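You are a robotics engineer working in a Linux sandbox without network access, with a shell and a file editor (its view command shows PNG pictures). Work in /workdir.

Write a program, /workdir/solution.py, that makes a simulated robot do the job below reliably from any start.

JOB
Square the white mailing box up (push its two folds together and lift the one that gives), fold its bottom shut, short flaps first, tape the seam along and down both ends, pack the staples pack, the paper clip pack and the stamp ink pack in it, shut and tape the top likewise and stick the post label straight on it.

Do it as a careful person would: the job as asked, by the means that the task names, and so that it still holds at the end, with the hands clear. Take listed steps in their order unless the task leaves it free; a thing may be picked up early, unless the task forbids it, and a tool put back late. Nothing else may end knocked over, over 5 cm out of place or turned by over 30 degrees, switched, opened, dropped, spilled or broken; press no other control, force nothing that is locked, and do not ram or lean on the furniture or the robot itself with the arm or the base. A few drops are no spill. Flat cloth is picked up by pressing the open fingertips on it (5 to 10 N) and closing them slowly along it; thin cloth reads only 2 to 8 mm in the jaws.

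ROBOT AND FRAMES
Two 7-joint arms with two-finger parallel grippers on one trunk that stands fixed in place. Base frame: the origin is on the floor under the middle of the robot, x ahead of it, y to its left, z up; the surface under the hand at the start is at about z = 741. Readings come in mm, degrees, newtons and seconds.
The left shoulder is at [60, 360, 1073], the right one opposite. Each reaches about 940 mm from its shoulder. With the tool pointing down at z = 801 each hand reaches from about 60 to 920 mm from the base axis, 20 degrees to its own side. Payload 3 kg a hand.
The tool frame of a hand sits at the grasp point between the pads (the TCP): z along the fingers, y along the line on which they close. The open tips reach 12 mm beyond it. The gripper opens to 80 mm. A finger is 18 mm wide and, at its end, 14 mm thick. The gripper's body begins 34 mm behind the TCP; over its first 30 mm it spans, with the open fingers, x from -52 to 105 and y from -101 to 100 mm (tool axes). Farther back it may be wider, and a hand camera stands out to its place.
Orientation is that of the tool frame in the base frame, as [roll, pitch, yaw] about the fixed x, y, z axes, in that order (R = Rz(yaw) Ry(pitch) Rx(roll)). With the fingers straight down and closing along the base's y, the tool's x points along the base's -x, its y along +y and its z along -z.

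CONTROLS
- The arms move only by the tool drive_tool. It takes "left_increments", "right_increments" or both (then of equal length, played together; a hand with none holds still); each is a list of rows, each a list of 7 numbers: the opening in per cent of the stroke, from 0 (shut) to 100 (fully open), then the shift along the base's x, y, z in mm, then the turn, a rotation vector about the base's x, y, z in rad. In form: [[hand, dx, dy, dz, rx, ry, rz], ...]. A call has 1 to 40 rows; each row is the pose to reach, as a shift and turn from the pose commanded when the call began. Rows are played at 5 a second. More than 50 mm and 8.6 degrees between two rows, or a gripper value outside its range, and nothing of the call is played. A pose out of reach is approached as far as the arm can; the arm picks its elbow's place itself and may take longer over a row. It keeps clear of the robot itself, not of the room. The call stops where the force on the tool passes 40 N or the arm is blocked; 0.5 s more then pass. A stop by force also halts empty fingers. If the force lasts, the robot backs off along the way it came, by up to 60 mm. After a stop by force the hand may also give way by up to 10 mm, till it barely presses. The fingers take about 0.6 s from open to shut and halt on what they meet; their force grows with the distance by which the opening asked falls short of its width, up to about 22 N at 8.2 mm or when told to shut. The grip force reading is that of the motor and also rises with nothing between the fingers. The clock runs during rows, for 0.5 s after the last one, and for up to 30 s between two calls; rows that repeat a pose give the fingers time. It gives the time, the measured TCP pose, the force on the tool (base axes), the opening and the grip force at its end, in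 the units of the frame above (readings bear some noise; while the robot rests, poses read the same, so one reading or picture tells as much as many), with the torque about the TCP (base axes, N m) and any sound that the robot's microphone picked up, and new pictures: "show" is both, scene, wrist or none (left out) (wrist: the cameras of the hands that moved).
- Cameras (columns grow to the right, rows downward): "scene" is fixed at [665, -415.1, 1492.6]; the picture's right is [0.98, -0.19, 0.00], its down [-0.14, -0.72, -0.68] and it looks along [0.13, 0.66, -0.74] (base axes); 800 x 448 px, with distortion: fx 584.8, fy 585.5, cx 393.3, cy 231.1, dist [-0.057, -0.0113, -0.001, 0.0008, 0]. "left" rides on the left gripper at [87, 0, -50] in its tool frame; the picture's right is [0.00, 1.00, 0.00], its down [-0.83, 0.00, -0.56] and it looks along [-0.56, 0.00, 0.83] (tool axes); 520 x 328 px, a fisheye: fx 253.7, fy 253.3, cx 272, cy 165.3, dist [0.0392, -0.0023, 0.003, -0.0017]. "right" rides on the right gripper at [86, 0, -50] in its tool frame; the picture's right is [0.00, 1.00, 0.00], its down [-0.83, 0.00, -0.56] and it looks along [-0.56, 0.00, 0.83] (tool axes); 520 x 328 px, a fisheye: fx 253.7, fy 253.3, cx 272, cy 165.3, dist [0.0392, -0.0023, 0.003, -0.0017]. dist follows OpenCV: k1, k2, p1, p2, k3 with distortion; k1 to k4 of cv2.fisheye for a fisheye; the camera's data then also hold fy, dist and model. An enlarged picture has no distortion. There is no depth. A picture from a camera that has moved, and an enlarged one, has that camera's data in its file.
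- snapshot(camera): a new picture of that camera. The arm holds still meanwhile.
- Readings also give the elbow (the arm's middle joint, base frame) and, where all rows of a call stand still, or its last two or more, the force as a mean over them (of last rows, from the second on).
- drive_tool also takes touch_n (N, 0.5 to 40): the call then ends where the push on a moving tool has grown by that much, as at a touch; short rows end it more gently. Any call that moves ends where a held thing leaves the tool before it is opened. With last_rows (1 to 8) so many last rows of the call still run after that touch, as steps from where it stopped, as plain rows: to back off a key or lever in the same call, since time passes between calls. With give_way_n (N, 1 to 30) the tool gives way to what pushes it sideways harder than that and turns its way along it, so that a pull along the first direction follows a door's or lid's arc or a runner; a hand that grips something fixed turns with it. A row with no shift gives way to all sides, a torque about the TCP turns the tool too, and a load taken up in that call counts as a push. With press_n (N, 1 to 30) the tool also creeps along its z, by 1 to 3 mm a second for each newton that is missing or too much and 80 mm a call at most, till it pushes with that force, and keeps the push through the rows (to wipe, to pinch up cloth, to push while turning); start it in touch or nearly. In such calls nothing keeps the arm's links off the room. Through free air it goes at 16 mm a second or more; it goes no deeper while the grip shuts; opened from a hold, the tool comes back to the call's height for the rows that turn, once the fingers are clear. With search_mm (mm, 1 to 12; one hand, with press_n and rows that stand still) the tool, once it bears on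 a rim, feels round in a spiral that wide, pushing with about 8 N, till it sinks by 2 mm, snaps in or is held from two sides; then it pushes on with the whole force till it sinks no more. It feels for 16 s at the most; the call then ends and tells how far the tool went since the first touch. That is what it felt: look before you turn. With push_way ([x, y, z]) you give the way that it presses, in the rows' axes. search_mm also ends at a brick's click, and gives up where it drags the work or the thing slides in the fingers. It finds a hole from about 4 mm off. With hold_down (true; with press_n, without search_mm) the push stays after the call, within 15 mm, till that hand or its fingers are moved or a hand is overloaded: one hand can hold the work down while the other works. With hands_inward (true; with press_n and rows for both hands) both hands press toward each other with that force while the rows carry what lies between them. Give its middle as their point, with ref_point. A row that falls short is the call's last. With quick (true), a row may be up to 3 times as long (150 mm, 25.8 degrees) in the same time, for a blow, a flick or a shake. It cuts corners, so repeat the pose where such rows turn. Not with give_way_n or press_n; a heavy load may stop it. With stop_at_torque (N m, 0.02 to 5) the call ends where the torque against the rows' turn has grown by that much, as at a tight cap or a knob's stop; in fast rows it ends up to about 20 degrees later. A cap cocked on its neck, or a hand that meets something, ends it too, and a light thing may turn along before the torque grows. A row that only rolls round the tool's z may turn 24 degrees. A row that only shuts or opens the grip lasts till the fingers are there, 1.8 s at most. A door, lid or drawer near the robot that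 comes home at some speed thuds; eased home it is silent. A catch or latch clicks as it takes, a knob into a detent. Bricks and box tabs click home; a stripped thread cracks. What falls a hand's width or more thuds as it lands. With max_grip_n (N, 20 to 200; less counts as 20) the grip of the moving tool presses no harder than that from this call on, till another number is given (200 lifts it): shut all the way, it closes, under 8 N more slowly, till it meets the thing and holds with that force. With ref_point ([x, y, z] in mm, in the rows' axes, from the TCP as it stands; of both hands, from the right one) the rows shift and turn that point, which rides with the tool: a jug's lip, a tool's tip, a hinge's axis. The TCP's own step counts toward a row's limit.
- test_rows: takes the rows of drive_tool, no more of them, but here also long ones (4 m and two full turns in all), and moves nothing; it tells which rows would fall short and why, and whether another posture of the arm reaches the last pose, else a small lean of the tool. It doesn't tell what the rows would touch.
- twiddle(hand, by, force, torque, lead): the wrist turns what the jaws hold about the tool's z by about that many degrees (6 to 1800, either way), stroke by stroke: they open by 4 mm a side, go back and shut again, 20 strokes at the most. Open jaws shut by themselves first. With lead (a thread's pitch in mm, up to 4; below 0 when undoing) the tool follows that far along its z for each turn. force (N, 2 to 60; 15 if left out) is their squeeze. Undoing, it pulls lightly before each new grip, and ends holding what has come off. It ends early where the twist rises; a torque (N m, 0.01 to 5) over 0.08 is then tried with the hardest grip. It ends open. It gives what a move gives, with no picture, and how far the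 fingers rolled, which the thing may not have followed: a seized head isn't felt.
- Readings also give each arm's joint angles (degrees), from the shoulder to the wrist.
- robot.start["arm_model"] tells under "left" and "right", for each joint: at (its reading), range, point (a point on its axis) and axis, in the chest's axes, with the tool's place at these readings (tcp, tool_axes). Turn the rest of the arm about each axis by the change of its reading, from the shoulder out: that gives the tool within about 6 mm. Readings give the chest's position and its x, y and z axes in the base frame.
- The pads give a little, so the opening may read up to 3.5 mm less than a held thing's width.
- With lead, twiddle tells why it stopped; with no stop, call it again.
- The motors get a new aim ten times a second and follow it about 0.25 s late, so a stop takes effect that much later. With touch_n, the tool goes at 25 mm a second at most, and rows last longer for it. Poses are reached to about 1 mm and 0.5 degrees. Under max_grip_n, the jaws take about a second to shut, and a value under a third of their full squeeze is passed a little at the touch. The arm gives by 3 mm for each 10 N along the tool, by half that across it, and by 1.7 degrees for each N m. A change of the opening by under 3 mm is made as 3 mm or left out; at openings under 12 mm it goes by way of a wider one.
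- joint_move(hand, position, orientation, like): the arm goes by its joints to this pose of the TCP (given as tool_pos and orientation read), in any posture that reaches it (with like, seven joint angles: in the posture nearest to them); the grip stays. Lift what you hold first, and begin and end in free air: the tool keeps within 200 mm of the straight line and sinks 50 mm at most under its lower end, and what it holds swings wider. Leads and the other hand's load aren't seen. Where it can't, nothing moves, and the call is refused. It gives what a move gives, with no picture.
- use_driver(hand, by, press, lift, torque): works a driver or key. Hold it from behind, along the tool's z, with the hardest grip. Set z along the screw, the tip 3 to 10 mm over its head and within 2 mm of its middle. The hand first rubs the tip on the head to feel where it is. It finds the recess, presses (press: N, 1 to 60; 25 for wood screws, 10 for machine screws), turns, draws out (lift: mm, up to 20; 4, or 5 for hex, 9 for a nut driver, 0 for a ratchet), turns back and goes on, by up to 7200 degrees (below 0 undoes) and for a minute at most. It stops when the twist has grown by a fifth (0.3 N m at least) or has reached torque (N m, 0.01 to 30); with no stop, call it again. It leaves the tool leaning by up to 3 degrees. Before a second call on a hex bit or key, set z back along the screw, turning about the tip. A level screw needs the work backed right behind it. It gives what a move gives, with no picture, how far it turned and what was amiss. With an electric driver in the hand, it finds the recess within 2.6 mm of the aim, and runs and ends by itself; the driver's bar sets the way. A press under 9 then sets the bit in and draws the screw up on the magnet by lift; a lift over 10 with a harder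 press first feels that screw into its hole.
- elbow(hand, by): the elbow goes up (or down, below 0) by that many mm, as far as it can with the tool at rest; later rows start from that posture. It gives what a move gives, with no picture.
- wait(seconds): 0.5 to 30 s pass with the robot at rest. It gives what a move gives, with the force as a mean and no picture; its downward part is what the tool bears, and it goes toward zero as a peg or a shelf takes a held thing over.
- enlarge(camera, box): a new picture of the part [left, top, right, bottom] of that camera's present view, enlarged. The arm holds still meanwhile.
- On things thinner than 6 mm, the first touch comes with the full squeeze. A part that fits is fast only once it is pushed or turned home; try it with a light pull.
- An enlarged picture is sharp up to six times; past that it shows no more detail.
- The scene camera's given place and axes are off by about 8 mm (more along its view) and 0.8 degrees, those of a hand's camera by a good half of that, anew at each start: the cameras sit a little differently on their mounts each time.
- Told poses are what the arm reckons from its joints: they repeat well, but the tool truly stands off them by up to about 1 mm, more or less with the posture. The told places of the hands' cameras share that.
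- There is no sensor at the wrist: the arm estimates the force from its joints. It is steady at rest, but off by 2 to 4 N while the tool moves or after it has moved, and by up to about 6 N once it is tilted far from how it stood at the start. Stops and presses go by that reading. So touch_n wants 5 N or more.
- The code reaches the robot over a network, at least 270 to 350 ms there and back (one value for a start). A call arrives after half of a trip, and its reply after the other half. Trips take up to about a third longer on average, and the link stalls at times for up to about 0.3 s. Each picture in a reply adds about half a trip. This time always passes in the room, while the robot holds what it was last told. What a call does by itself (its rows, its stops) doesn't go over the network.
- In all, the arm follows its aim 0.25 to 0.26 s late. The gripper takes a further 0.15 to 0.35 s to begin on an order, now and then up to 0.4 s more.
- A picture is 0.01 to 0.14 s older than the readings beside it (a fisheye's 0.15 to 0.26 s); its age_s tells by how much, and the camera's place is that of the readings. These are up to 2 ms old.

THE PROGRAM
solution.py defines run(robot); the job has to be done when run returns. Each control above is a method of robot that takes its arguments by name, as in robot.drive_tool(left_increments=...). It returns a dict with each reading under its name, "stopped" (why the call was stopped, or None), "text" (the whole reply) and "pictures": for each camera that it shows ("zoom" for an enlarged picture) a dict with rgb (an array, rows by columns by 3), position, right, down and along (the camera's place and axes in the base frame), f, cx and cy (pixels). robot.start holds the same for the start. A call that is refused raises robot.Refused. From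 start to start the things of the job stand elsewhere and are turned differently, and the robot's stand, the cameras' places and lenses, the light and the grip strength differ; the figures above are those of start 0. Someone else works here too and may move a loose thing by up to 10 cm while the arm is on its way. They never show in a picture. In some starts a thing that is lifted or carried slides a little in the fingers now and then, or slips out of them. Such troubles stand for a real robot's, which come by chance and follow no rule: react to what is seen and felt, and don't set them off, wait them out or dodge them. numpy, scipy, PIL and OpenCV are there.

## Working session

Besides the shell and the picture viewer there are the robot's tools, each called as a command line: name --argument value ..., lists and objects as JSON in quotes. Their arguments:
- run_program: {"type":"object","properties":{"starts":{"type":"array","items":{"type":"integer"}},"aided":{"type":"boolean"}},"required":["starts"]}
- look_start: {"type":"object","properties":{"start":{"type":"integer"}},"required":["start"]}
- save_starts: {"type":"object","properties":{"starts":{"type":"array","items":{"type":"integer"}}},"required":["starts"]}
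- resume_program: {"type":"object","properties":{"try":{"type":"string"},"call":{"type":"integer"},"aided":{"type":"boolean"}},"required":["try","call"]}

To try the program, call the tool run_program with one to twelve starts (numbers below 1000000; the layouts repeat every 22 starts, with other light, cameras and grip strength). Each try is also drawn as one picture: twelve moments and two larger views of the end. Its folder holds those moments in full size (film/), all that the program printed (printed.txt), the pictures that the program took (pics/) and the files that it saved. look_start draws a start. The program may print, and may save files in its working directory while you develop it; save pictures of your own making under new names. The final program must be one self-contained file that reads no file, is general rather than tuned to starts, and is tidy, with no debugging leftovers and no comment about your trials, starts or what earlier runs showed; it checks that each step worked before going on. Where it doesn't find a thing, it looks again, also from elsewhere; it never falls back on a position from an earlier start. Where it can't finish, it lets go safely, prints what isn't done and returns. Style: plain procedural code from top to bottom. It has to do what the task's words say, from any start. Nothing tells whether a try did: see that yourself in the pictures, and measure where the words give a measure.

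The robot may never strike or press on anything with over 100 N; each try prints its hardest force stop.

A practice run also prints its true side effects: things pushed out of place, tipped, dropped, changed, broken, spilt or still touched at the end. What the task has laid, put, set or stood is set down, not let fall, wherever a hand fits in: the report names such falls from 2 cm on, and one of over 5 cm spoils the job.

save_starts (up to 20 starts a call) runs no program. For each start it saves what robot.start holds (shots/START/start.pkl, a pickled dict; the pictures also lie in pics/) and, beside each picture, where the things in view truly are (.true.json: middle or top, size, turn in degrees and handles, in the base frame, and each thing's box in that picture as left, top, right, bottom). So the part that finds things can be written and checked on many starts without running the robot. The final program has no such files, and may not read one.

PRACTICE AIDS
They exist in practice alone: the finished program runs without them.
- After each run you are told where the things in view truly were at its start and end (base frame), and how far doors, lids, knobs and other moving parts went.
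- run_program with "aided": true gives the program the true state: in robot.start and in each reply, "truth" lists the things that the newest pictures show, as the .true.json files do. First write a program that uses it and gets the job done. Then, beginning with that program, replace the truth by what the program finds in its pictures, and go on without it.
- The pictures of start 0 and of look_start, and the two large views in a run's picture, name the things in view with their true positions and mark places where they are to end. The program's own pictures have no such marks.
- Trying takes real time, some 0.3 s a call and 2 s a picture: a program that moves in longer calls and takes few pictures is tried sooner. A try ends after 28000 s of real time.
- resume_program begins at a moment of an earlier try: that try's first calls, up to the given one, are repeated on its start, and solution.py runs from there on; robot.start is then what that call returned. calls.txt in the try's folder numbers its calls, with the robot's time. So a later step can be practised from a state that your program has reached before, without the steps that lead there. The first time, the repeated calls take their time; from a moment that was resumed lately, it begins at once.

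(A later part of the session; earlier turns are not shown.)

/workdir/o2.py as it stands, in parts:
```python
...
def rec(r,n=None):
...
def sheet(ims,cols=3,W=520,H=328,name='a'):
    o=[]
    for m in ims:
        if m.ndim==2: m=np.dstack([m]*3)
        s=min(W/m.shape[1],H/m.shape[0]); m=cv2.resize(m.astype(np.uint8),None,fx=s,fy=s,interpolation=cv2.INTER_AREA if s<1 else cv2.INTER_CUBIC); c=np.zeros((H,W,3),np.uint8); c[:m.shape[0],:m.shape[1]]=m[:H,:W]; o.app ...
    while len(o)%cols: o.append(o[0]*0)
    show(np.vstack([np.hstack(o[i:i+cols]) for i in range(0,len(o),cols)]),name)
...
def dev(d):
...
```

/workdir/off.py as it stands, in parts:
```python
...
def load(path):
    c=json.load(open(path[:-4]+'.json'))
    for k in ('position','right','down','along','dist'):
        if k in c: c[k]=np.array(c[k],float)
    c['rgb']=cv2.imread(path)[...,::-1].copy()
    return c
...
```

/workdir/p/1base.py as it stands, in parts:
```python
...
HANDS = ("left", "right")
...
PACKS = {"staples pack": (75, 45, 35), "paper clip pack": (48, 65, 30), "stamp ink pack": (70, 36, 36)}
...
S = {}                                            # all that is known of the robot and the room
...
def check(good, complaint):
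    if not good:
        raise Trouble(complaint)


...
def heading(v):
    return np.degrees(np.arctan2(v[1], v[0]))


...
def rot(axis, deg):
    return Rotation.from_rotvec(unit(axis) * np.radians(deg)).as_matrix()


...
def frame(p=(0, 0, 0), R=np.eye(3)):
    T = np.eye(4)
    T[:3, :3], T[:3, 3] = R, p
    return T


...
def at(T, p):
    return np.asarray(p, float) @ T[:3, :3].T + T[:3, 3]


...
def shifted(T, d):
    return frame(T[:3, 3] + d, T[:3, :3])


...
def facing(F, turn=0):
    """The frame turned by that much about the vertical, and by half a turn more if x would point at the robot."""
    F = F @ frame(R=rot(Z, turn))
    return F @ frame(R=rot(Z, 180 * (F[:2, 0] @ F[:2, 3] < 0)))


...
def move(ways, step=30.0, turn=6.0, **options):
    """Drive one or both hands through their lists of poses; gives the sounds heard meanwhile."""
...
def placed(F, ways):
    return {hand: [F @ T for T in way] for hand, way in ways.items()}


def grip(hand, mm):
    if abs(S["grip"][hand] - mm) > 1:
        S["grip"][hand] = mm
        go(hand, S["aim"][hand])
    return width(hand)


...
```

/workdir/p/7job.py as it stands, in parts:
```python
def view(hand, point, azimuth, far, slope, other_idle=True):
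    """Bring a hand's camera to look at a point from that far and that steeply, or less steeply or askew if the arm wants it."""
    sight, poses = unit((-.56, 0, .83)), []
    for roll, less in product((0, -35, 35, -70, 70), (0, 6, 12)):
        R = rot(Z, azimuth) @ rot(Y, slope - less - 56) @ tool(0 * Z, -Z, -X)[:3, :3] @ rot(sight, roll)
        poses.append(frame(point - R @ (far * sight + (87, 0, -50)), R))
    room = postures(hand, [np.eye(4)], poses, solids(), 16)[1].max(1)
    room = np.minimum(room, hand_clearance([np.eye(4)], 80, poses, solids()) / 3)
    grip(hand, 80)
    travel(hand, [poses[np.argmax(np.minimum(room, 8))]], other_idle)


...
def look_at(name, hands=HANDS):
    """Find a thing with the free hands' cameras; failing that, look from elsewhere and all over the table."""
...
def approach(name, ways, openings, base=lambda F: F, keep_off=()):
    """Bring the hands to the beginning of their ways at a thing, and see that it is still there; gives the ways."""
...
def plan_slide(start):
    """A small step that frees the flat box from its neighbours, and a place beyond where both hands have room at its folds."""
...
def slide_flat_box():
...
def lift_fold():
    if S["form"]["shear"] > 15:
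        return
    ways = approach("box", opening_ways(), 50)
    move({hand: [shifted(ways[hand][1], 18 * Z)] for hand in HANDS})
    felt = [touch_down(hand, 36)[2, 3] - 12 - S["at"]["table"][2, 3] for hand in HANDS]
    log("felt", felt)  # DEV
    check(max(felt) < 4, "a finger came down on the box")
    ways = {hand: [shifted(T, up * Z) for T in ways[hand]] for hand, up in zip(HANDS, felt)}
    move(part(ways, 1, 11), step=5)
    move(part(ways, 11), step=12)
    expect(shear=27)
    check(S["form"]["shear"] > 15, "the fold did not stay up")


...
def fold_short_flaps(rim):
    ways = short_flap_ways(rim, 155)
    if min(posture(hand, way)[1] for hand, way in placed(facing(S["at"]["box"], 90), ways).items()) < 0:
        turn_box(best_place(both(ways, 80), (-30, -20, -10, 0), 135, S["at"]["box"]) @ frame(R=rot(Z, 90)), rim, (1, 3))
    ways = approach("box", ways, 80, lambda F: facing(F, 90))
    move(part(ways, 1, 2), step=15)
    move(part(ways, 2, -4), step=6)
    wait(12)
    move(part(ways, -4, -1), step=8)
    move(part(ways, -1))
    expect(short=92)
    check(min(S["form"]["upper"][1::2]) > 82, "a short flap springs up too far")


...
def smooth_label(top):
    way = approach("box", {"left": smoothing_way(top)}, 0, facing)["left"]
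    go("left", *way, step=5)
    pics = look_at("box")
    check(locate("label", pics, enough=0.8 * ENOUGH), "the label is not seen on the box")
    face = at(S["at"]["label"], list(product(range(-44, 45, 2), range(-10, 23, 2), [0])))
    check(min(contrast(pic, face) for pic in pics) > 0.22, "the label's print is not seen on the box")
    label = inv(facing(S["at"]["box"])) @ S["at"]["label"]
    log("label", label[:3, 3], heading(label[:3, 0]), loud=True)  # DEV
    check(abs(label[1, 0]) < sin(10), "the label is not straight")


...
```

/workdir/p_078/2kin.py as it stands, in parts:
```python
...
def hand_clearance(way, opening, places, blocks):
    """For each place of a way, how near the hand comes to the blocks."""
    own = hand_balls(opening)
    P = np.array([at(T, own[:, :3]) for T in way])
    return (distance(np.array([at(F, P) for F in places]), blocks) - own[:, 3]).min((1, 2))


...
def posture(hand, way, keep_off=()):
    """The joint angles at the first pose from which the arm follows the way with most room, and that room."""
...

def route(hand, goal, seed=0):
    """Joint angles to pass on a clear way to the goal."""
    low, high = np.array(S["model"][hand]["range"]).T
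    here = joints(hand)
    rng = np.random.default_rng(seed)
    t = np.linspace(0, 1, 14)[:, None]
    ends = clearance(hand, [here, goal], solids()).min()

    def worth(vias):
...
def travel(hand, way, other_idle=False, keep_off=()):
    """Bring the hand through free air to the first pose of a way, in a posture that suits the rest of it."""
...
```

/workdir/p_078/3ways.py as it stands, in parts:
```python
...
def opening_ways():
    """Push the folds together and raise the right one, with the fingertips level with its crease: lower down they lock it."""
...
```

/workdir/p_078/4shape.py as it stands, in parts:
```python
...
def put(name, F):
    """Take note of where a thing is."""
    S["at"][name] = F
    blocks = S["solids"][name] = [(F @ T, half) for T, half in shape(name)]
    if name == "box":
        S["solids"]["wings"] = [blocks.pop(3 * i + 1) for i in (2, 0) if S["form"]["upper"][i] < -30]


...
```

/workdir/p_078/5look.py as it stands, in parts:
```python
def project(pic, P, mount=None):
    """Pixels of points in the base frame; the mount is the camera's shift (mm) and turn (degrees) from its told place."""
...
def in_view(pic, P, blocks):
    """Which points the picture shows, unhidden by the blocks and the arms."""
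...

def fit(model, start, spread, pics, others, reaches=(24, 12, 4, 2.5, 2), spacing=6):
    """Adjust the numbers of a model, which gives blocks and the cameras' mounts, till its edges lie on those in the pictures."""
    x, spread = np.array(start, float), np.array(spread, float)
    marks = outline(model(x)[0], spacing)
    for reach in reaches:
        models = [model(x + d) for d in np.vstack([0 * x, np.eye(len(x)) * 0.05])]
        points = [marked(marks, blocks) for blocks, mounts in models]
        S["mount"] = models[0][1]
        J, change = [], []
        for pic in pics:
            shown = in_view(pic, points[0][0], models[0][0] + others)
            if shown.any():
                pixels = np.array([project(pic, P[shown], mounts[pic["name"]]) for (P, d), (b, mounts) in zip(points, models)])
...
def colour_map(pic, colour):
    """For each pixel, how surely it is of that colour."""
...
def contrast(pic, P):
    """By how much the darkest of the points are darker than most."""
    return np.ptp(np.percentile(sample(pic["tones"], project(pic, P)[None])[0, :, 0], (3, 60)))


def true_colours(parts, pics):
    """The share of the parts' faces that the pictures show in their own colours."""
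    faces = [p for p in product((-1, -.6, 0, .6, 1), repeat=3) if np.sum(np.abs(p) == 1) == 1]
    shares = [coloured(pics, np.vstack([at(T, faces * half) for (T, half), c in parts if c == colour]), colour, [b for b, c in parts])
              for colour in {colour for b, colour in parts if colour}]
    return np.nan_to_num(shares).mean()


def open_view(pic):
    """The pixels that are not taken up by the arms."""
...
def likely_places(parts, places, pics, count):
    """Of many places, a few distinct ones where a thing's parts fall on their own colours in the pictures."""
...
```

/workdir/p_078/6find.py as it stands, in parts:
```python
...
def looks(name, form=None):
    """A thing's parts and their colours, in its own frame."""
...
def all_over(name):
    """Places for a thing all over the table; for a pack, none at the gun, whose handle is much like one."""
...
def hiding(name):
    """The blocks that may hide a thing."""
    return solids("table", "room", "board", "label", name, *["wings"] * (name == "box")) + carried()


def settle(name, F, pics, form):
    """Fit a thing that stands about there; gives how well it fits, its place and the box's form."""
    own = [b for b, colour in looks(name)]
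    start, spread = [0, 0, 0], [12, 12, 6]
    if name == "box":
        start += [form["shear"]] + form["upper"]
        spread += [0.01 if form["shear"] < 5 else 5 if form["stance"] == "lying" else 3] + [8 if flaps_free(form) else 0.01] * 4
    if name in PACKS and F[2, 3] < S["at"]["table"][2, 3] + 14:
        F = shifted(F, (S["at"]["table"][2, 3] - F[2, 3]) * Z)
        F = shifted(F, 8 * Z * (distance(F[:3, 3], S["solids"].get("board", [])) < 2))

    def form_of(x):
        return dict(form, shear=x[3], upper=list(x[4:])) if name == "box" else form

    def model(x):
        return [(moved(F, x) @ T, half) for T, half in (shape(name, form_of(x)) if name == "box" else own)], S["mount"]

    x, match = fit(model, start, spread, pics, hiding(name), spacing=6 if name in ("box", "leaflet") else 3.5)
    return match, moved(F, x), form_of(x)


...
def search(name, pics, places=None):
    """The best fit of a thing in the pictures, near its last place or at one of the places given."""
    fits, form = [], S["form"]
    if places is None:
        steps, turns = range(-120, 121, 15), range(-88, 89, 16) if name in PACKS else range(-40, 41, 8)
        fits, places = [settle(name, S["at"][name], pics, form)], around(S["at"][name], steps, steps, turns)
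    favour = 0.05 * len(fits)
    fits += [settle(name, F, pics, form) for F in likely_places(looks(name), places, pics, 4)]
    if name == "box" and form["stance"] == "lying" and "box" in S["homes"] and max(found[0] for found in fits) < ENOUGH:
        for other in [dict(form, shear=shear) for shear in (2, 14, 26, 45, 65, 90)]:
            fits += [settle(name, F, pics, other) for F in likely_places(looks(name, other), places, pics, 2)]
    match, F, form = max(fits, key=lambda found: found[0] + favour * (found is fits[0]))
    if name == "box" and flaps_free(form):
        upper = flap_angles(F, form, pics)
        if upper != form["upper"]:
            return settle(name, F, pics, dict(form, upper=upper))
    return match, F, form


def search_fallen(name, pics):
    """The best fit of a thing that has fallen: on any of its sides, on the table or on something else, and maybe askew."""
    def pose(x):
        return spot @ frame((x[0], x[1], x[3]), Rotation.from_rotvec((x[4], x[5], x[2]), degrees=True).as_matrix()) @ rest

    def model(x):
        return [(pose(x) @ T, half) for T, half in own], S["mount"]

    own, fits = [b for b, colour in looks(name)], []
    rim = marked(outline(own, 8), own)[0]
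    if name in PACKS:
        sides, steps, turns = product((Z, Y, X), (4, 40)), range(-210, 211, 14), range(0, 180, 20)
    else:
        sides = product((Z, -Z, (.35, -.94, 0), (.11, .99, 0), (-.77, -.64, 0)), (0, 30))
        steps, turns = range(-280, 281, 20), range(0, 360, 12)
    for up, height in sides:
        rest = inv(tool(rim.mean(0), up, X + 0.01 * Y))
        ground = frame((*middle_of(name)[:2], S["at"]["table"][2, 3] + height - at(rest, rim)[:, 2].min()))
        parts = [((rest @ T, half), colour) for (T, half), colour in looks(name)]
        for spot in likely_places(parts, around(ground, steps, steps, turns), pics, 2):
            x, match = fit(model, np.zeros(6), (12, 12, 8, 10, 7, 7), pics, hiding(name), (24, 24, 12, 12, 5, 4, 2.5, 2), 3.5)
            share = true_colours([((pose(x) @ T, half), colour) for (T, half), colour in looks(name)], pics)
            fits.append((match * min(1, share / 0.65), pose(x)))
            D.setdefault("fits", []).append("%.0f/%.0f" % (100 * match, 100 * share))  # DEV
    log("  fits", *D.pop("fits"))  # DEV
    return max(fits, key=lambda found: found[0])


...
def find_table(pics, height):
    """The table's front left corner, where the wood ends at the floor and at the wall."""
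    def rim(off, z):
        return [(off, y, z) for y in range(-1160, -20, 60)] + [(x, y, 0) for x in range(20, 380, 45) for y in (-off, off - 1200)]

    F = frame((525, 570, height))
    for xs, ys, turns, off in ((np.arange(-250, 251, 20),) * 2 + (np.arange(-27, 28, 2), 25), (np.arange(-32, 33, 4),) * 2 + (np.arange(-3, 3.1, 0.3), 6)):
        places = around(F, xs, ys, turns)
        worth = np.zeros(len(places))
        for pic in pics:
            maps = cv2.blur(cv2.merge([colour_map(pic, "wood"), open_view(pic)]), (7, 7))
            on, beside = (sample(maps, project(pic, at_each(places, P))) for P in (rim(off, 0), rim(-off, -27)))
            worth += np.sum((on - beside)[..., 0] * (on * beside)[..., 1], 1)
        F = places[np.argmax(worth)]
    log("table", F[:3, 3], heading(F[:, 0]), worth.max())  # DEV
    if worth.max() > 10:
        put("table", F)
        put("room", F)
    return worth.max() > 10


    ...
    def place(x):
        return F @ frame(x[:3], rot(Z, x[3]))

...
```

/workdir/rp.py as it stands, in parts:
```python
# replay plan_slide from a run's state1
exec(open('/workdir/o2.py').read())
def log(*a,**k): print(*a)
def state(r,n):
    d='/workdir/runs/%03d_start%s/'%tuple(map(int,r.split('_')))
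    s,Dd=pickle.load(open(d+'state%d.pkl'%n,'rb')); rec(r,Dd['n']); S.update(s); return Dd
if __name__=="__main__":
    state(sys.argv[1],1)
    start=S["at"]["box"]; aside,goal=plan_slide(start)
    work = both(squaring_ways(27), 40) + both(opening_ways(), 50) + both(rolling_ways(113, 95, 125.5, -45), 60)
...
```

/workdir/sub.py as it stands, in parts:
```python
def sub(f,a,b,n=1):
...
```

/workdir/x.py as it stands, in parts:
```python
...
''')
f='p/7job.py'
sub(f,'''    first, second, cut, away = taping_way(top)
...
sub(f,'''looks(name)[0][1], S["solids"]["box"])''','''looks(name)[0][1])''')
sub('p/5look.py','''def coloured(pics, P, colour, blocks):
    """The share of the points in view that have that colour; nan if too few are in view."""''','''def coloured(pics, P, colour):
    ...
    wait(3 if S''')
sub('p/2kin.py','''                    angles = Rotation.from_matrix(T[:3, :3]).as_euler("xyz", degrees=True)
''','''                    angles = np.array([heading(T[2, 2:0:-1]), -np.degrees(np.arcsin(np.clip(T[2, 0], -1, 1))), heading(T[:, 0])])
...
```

```bash
cd /workdir && grep " all \|place\|aside\|felt\|calibrate" runs/079_start105/log.txt | cut -c1-190; echo; grep " all tape\|place\|aside\|felt\|e box" runs/079_start101/log.txt | cut -c1-190
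```

```text
3    all leaflet rec 1 0.62 moved None err None
3    all box rec 2 0.44 moved None err [-6.8 -2.8  8.  -0.7] [ 2. -0.  0.  0.  0.] [-0. -0.  0.  0.  0.]
34  calibrate [ 8.6  3.1 -5.   0.3] 0.77 [(287, np.float64(0.79)), (406, np.float64(0.79)), (367, np.float64(0.79)), (355, np.float64(0.73)), (397, np.float64(0.77)), (372, np.float64(0.79))
34    all leaflet rec 4 0.81 moved [-4.6  3.   0.4] err None
34    all board rec 5 0.68 moved None err [-1.8 -1.5  3.  -0.1]
34    all tape gun rec 6 0.73 moved None err [-2.3 -2.2  3.  -0.4]
34    all label feeder rec 7 0.74 moved None err [-3.5  0.5  3.   0.4]
34    all staples pack rec 8 0.54 moved None err [ -0.6 -18.4   2.7  -5.8]
34    all paper clip pack rec 9 0.67 moved None err [-3.2 -0.1  2.7 -0.8]
34    all stamp ink pack rec 10 0.43 moved None err [-392.9 -890.7   -5.3   73.6]
40  calibrate [ 0.2 -0.2  0.   0. ] 0.76 [(289, np.float64(0.79)), (406, np.float64(0.79)), (368, np.float64(0.78)), (355, np.float64(0.72)), (397, np.float64(0.77)), (375, np.float64(0.78))
47  place [ 150.  -491.3    0. ] 4.0 room 25 clear 9
47  aside [ 0. 40.] 0.0 [[-23, 17, 16, 16, 15, 15, 16, 17], [24, 46, 45, 43, 37, 30, 19, 7]]
82  felt [np.float64(0.6000000000000227), np.float64(0.6000000000000227)]

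34    locate box rec 3 0.50 moved [ 0.  -0.8  0.2] err [-2.6  2.  -5.   0.2] [ 2.  0. -0. -0.  0.] [ 0.  0. -0. -0.  0.]
34    all tape gun rec 6 0.74 moved None err [-2.2 -1.   2.8 -0.3]
47    locate box rec 12 0.76 moved [-0.5 -0.1  0. ] err [-1.   1.3  0.5 -0.1] [ 2.  0. -0. -0.  0.] [ 0.  0. -0. -0.  0.]
47  place [ 105.  -505.5    0. ] 2.0 room 25 clear 8
47  aside [ 0. 25.] -6.0 [[-24, 9, 10, 11, 15, 18, 22, 27], [12, -1, -2, -2, -3, -5, -5, 7]]
70    locate box rec 14 0.77 moved [ 3.6 -3.2 -0.2] err [-1.2  0.8  0.5 -0.3] [ 2.  0. -0. -0. -0.] [ 0.  0. -0. -0. -0.]
82  felt [np.float64(0.5), np.float64(0.10000000000002274)]
93    locate box rec 16 0.70 moved [-0.5  1.6  0.2] err [-1.8  1.4  0.5 -0.1] [25.  0. -0. -0.  0.] [1. 0. 0. 0. 0.]
```

```bash
cd /workdir && python3 - <<'E'
from rp import *
d=rec('79_105',6); print(len(d['pics']))
d=rec('79_105',11); pics=dev(d); print(d['kind'],len(pics)); pics=pics[9:]
rec('79_105',10)
for name in ("stamp ink pack","staples pack"):
    S["solids"].pop(name,None)
    for F in likely_places(looks(name), all_over(name), pics, 6):
        m,G,_=settle(name,F,pics,S["form"]); print(name,F[:3,3],round(heading(F[:3,0])),'->',G[:3,3],round(heading(G[:3,0])),round(m,2), round(true_colours([((G@T,h),c) for (T,h),c in looks(name)],pics),2))
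sheet([p['rgb'][...,::-1] for p in pics]+[255*colour_map(p,'red') for p in pics],3,420,265)
E
```

```text
0
calib 12
stamp ink pack [ 434.3 -743.1  744. ] 69 -> [ 409.  -766.9  736. ] 71 0.43 0.0
stamp ink pack [ 434.3 -743.1  744. ] 49 -> [ 415.2 -743.6  736. ] 59 0.26 0.0
stamp ink pack [ 451.9 -731.2  744. ] 89 -> [ 445.7 -749.8  736. ] 82 0.3 0.0
stamp ink pack [ 449.  -745.9  744. ] 29 -> [ 425.7 -761.6  736. ] 25 0.3 0.0
stamp ink pack [ 454.8 -716.5  744. ] 69 -> [ 491.3 -689.9  736. ] 72 0.12 0.0
stamp ink pack [ 434.3 -743.1  744. ] 109 -> [ 432.6 -745.4  736. ] 100 0.27 0.0
staples pack [799.9 194.4 744. ] 109 -> [814.7 200.2 744. ] 102 0.47 0.83
staples pack [799.9 194.4 744. ] 89 -> [785.6 197.6 744. ] 87 0.54 0.4
staples pack [802.8 209.1 744. ] 69 -> [784.6 198.2 744. ] 84 0.52 0.4
staples pack [799.9 194.4 744. ] 129 -> [810.2 201.2 744. ] 137 0.34 0.77
staples pack [799.9 194.4 744. ] 49 -> [821.7 200.6 744. ] 39 0.42 0.85
staples pack [814.6 191.5 744. ] -11 -> [816.4 204.2 744. ] -18 0.45 0.8
```

View /workdir/v/a.png

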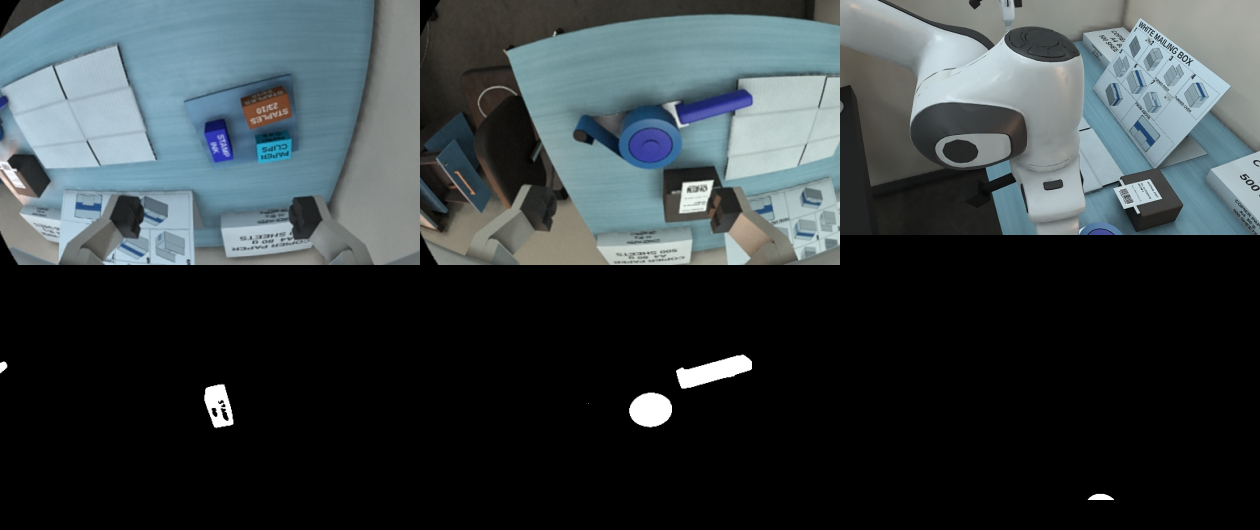

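```bash
cd /workdir && cat > evp.py <<'E'
# offline: pack search over recorded runs
import warnings; warnings.simplefilter("ignore")
from rp import *
from multiprocessing import Pool
def log(*a,**k): pass
def err(F,t,name):
    e=np.linalg.norm(F[:2,3]-t["centre"][:2]); a=(heading(F[:3,0])-t["yaw"]+45)%90-45; return e,a
def job(f):
    d=rec(f); out=[]; t0=time.time()
    if d['kind']=='calib':
        pics=dev(d)[9:]; pics=pics[:3]
        for n in PACKS: S["at"].pop(n,None); S["solids"].pop(n,None)
        for n in PACKS:
            m,F,_=search(n,pics,all_over(n)); put(n,F); sh=max(true_colours([((F@T,h),c) for (T,h),c in looks(n)],[p]) for p in pics)
            out.append((f[14:-4],'survey',n,m,sh,*err(F,d['all'][n],n),time.time()-t0))
    elif d['name'] in PACKS and d['kind'] in('locate','check') and d['pics'] and d['name'] in d['T']:
        n=d['name']; pics=dev(d); m,F,_=search(n,pics); sh=max(true_colours([((F@T,h),c) for (T,h),c in looks(n)],[p]) for p in pics)
        out.append((f[14:-4],d['kind'],n,m,sh,*err(F,d['T'][n],n),time.time()-t0))
    return out
def pick(f):
    d=pickle.load(open(f,'rb')); return d['kind']=='calib' or d['name'] in PACKS and d['kind'] in('locate','check') and bool(d['pics'])
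if __name__=="__main__":
    fs=sorted(glob.glob('/workdir/runs/0[78][0-9]_*/rec*.pkl')); fs=[f for f in fs if int(f[14:17])>=73]
    with Pool(os.cpu_count()) as p:
        fs=[f for f,k in zip(fs,p.map(pick,fs)) if k]; R=sum(p.map(job,fs),[])
    for k in ('survey','locate','check'):
        A=np.array([r[3:] for r in R if r[1]==k]); print(k,len(A),"match",np.percentile(A[:,0],(0,5,50))*100,"share",np.percentile(A[:,1],(0,5,50))*100,"err",np.percentile(A[:,2],(50,95,100)),"t %.1f"%A[:,4].mean())
    for r in R:
        if r[5]>4.5 or abs(r[6])>3 or r[3]<.5: print(r[:3],np.round(r[3:7],2).tolist())
E
nproc; time python3 evp.py
```

```text
2
survey 114 match [37.2 62.  72.3] share [ 0.  78.3 94.7] err [  1.7   4.3 986.2] t 0.8
locate 125 match [20.4 28.  70.4] share [33.2 59.6 89.6] err [  1.6 602.  627.2] t 0.1
check 107 match [45.1 52.2 61.8] share [ 0.   0.  77.4] err [1.1 2.5 3.1] t 0.1
('073_start22/rec011', 'survey', 'paper clip pack') [0.59, 0.94, 4.69, 1.63]
('073_start22/rec059', 'locate', 'stamp ink pack') [0.28, 0.52, 604.0, -21.9]
('073_start22/rec061', 'locate', 'stamp ink pack') [0.29, 0.73, 603.61, -3.72]
('073_start22/rec063', 'locate', 'stamp ink pack') [0.37, 0.75, 584.81, 0.07]
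('073_start22/rec065', 'locate', 'stamp ink pack') [0.41, 0.57, 583.52, 0.92]
('073_start22/rec069', 'locate', 'stamp ink pack') [0.28, 0.37, 627.16, -2.25]
('073_start22/rec071', 'locate', 'stamp ink pack') [0.3, 0.69, 603.9, -2.8]
('073_start22/rec073', 'locate', 'stamp ink pack') [0.28, 0.62, 582.66, -0.32]
('073_start22/rec075', 'locate', 'stamp ink pack') [0.31, 0.7, 601.46, -1.33]
('073_start22/rec079', 'locate', 'stamp ink pack') [0.35, 0.6, 583.32, -0.99]
('073_start22/rec081', 'locate', 'stamp ink pack') [0.36, 0.53, 546.44, -0.38]
('073_start22/rec083', 'locate', 'stamp ink pack') [0.27, 0.33, 540.95, 0.18]
('073_start22/rec085', 'locate', 'stamp ink pack') [0.4, 0.54, 597.39, 0.19]
('073_start22/rec089', 'locate', 'stamp ink pack') [0.31, 0.72, 592.87, 0.5]
('073_start22/rec091', 'locate', 'stamp ink pack') [0.29, 0.71, 598.98, 0.15]
('073_start22/rec093', 'locate', 'stamp ink pack') [0.22, 0.64, 609.95, 3.75]
('073_start22/rec095', 'locate', 'stamp ink pack') [0.2, 0.67, 600.72, 0.6]
('073_start22/rec099', 'locate', 'stamp ink pack') [0.33, 0.63, 589.75, -1.12]
('073_start22/rec101', 'locate', 'stamp ink pack') [0.38, 0.63, 594.19, -0.18]
('073_start22/rec103', 'locate', 'stamp ink pack') [0.26, 0.6, 622.3, 6.69]
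('073_start22/rec105', 'locate', 'stamp ink pack') [0.31, 0.67, 602.12, -4.45]
('073_start28/rec054', 'check', 'stamp ink pack') [0.45, 0.74, 3.01, 2.13]
('073_start33/rec012', 'survey', 'paper clip pack') [0.62, 1.0, 4.78, -0.18]
('073_start33/rec012', 'survey', 'stamp ink pack') [0.64, 0.9, 0.4, -3.3]
('073_start39/rec043', 'check', 'staples pack') [0.48, 1.0, 0.27, 0.23]
('079_start105/rec011', 'survey', 'staples pack') [0.54, 0.46, 17.61, -3.85]
('079_start105/rec011', 'survey', 'stamp ink pack') [0.37, 0.0, 986.16, 17.03]
real	0m39.976s
user	1m11.686s
sys	0m3.959s
```

```bash
cd /workdir && python3 - <<'E'
from sub import *
f='p/5look.py'
sub(f,'''def true_colours(parts, pics):
    """The share of the parts' faces that the pictures show in their own colours."""
''','''def true_colours(parts, F, pics):
    """The share of the faces of a thing's parts that the pictures show in their own colours at that place."""
    parts = [((F @ T, half), colour) for (T, half), colour in parts]
''')
f='p/6find.py'
sub(f,'''            share = true_colours([((pose(x) @ T, half), colour) for (T, half), colour in looks(name)], pics)''','''            share = true_colours(looks(name), pose(x), pics)''')
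sub(f,'''    fits, form = [], S["form"]
    if places is None:
''','''    fits, form, nearby = [], S["form"], places is None
    if nearby:
''')
sub(f,'''    favour = 0.05 * len(fits)
''','')
sub(f,'''favour * (found is fits[0]))''','''0.05 * (nearby and found is fits[0]))''')
sub(f,'''    if name == "box" and form["stance"] == "lying" and "box" in S["homes"]''','''    if name in PACKS and not nearby:
        fits += [settle(name, F, pics, form) for pic in pics for F in likely_places(looks(name), places, [pic], 4)]
        fits = [(match * min(1, max(true_colours(looks(name), F, [pic]) for pic in pics) / 0.7), F, form) for match, F, form in fits]
    if name == "box" and form["stance"] == "lying" and "box" in S["homes"]''')
E
sed -i 's/true_colours(\[((F@T,h),c) for (T,h),c in looks(n)\],\[p\])/true_colours(looks(n),F,[p])/' evp.py; python3 evp.py | grep -v 073_start22/rec[01][0-9][0-9].,..loc
```

```text
survey 114 match [10.6 62.5 72.4] share [50.7 79.5 94.7] err [  1.7   4.3 526.1] t 2.2
locate 125 match [20.4 28.  70.4] share [33.2 59.6 89.6] err [  1.6 602.  627.2] t 0.1
check 107 match [45.1 52.2 61.8] share [ 0.   0.  77.4] err [1.1 2.5 3.1] t 0.1
('073_start22/rec011', 'survey', 'paper clip pack') [0.59, 0.94, 4.69, 1.63]
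('073_start28/rec054', 'check', 'stamp ink pack') [0.45, 0.74, 3.01, 2.13]
('073_start33/rec012', 'survey', 'paper clip pack') [0.63, 0.95, 4.62, -2.71]
('073_start33/rec012', 'survey', 'stamp ink pack') [0.64, 0.91, 0.98, -3.16]
('073_start39/rec043', 'check', 'staples pack') [0.48, 1.0, 0.27, 0.23]
('079_start105/rec011', 'survey', 'staples pack') [0.42, 0.87, 5.03, 19.34]
('079_start105/rec011', 'survey', 'stamp ink pack') [0.11, 0.51, 526.14, -9.31]
```

```bash
cd /workdir && python3 - <<'E'
from rp import *
d=rec('79_105',11); pics=dev(d)[9:]
for n in PACKS: S["solids"].pop(n,None)
im=pics[0]['rgb'].copy()
for name in ("stamp ink pack","staples pack"):
    t=d['all'][name]; T=frame([*t['centre'][:2],t['foot_top_z'][0]],rot(Z,t['yaw']))
    for F in [T]+likely_places(looks(name), all_over(name), pics[:1], 4):
        m,G,_=settle(name,F,pics,S["form"]); m1,G1,_=settle(name,F,pics[:1],S["form"]); print(name,F[:3,3],round(heading(F[:3,0])),'->',G[:2,3],round(heading(G[:3,0])),round(m,2),'| left only',G1[:2,3],round(heading(G1[:3,0])),round(m1,2))
    for p in pics: print(project(p,T[:3,3]),in_view(p,at(T,[(0,0,37)]),[]))
sheet([p['rgb']*(0.4+0.6*open_view(p))[...,None] for p in pics],3,420,265)
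E
```

```text
stamp ink pack [848. 102. 741.] -3 -> [846.  102.2] -4 0.74 | left only [846.  102.2] -4 0.74
stamp ink pack [ 437.2 -728.4  741.1] 69 -> [ 417.6 -742.9] 70 0.34 | left only [ 437.2 -728.4] 69 0.0
stamp ink pack [ 440.  -713.6  741.1] 49 -> [ 436.5 -717.5] 45 0.17 | left only [ 440.  -713.6] 49 0.0
stamp ink pack [ 466.2 -657.6  741.1] 69 -> [ 427.5 -675.1] 71 0.08 | left only [ 466.2 -657.6] 69 0.0
stamp ink pack [ 466.2 -657.6  741.1] 49 -> [ 422.1 -674.4] 47 0.13 | left only [ 466.2 -657.6] 49 0.0
[271.4 168.5] [ True]
[550.8 169.3] [False]
[393.7 156.9] [False]
staples pack [804. 198. 741.] -87 -> [802.2 197.6] -87 0.72 | left only [802.2 197.6] -87 0.72
staples pack [799.9 194.4 741.1] 109 -> [801.2 202.2] 112 0.42 | left only [801.2 202.2] 112 0.42
staples pack [799.9 194.4 741.1] 89 -> [786.4 197.6] 89 0.54 | left only [786.4 197.6] 89 0.54
staples pack [799.9 194.4 741.1] 69 -> [784.6 198. ] 84 0.52 | left only [784.6 198. ] 84 0.52
staples pack [799.9 194.4 741.1] 129 -> [789.5 203.4] 120 0.36 | left only [789.5 203.4] 120 0.36
[327.2 127.4] [ True]
[574.8 146. ] [False]
[352.9 140.4] [False]
```

```bash
cd /workdir && python3 - <<'E'
from sub import *
f='p/6find.py'
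sub(f,'''        fits += [settle(name, F, pics, form) for pic in pics for F in likely_places(looks(name), places, [pic], 4)]
''','''        for pic in pics:
            shown = places[in_view(pic, places[:, :3, 3] + 20 * Z, hiding(name))]
            if len(shown):
                fits += [settle(name, F, pics, form) for F in likely_places(looks(name), shown, [pic], 4)]
''')
sub(f,'''    x, match = fit(model, start, spread, pics, hiding(name), spacing=6 if name in ("box", "leaflet") else 3.5)
''','''    fits = [fit(model, start, spread, pics, hiding(name), spacing=6 if name in ("box", "leaflet") else 3.5)]
    if name in PACKS:
        fits.append(fit(model, start, spread, pics, hiding(name), (7, 5, 4, 2.5, 2), 3.5))
    x, match = max(fits, key=lambda found: found[1])
''')
E
python3 evp.py | grep -v 073_start22/rec[01][0-9][0-9].,..loc
```

```text
survey 114 match [59.2 63.9 72.6] share [70.1 80.4 94.7] err [1.7 3.8 4.7] t 3.4
locate 125 match [24.4 32.1 70.5] share [48.3 59.8 89.5] err [  1.6 599.6 609.2] t 0.2
check 107 match [45.1 52.2 61.9] share [ 0.   0.  77.4] err [1.2 2.5 3.1] t 0.2
('073_start22/rec011', 'survey', 'paper clip pack') [0.59, 0.94, 4.69, 1.63]
('073_start28/rec054', 'check', 'stamp ink pack') [0.45, 0.74, 3.01, 2.13]
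('073_start33/rec012', 'survey', 'paper clip pack') [0.63, 0.95, 4.62, -2.71]
('073_start33/rec012', 'survey', 'stamp ink pack') [0.64, 0.91, 0.98, -3.16]
('073_start39/rec043', 'check', 'staples pack') [0.48, 1.0, 1.38, 0.32]
```

```bash
cd /workdir && python3 - <<'E'
from sub import *
f='p/7job.py'
sub(f,'''    ways = approach("box", opening_ways(), 50)
    move({hand: [shifted(ways[hand][1], 18 * Z)] for hand in HANDS})
''','''    for attempt in range(2):
        look_at("tape gun", ["right"])
        if hand_clearance(opening_ways()["right"], 50, [S["at"]["box"]], S["solids"]["tape gun"])[0] > 2:
            break
        slide_flat_box()
    ways = approach("box", opening_ways(), 50)
    move({hand: [shifted(ways[hand][1], 18 * Z)] for hand in HANDS}, step=5, touch_n=10)
''')
sub(f,'"a finger came down on the box"','"a finger did not come down to the table"')
sub(f,'''    grip(hand, 80)
    travel(hand, [poses[np.argmax(np.minimum(room, 8))]], other_idle)
''','''    best = poses[np.argmax(np.minimum(room, 8))]
    if reaches(hand, [best]):
        grip(hand, 80)
        travel(hand, [best], other_idle)
''')
sub(f,'''    """Bring a hand's camera to look at a point from that far and that steeply, or less steeply or askew if the arm wants it."""''','''    """Bring a hand's camera to look at a point from that far and about that steeply, if the arm reaches there."""''')
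sub(f,'''    if min(posture(hand, way)[1] for hand, way in placed(facing(S["at"]["box"], 90), ways).items()) < 0:''','''    if not all(reaches(hand, way) for hand, way in placed(facing(S["at"]["box"], 90), ways).items()):''')
sub('p/2kin.py','''def route(hand''','''def reaches(hand, way):
    return posture(hand, way)[1] > -2


def route(hand''')
s=open('p/5look.py').read().replace('reaches=(24','ranges=(24').replace('for reach in reaches:','for reach in ranges:'); open('p/5look.py','w').write(s)
E
python3 - <<'E'
from rp import *
state('79_101',2); z=S["at"]["table"][2,3]
def cl(F): return hand_clearance(opening_ways()["right"], 50, [F], S["solids"]["tape gun"])[0]
print(cl(S["at"]["box"]))
for c,yaw in (((600,-536),-105),((596,-538),-100),((590,-540),-92)):
    put("tape gun",frame([*c, z + 29], rot(Z,yaw)) @ frame((141.5, -50.5, 0))); print("clear",cl(S["at"]["box"]))
    a,g=plan_slide(S["at"]["box"]); print(g[:2,3]-S["at"]["box"][:2,3],cl(g))
E
ls runs/078_start108/pics | grep png | tail -9 | tr '\n' ' '
```

```text
9.336454634037452
clear -0.8060030111958998
place [  85.  -505.5    0. ] 2.0 room 25 clear 13
aside [ -0. -10.] 0.0 [[26, 16, 18, 20, 23, 27, 30, 34], [3, 4, 6, 8, 13, 17, 22, 27]]
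[-23.3   6.9] 12.90203537650818
clear -3.064675228195938
place [ 125.  -505.5    0. ] -8.0 room 23 clear 12
aside [ -0. -10.] 0.0 [[28, 18, 19, 21, 24, 27, 30, 32], [3, 4, 4, 5, 6, 7, 8, 10]]
[15.9 -0.8] 11.882415828078315
clear 5.366137958155733
place [ 105.  -505.5    0. ] -8.0 room 24 clear 15
aside [ -0. -15.] 0.0 [[30, 15, 18, 21, 27, 31, 35, 39], [3, 9, 9, 9, 9, 9, 10, 10]]
[-3.7  3. ] 15.026760769932018
724_scene.png 733_left.png 734_right.png 737_left.png 738_right.png 742_left.png 743_scene.png 750_left.png 751_right.png 
```

```bash
cd /workdir && python3 tile.py -r 78_108 -c 2 -w 520 733_left 734_right 750_left 751_right
```

```text
/workdir/runs/078_start108 4
```

View /workdir/v/a.png

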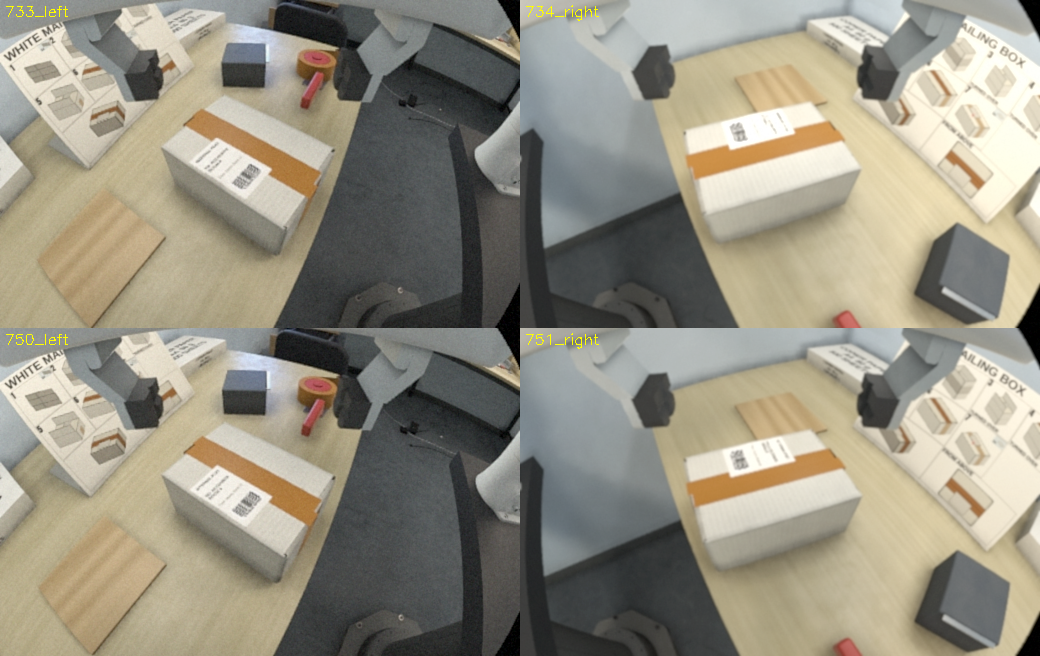

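```bash
cd /workdir && python3 - <<'E'
from sub import *
sub('p/7job.py','check(min(contrast(pic, face) for pic in pics) > 0.22','check(np.mean([contrast(pic, face) for pic in pics]) > 0.22')
E
python3 b.py see && echo ok
```

```text
ok
```

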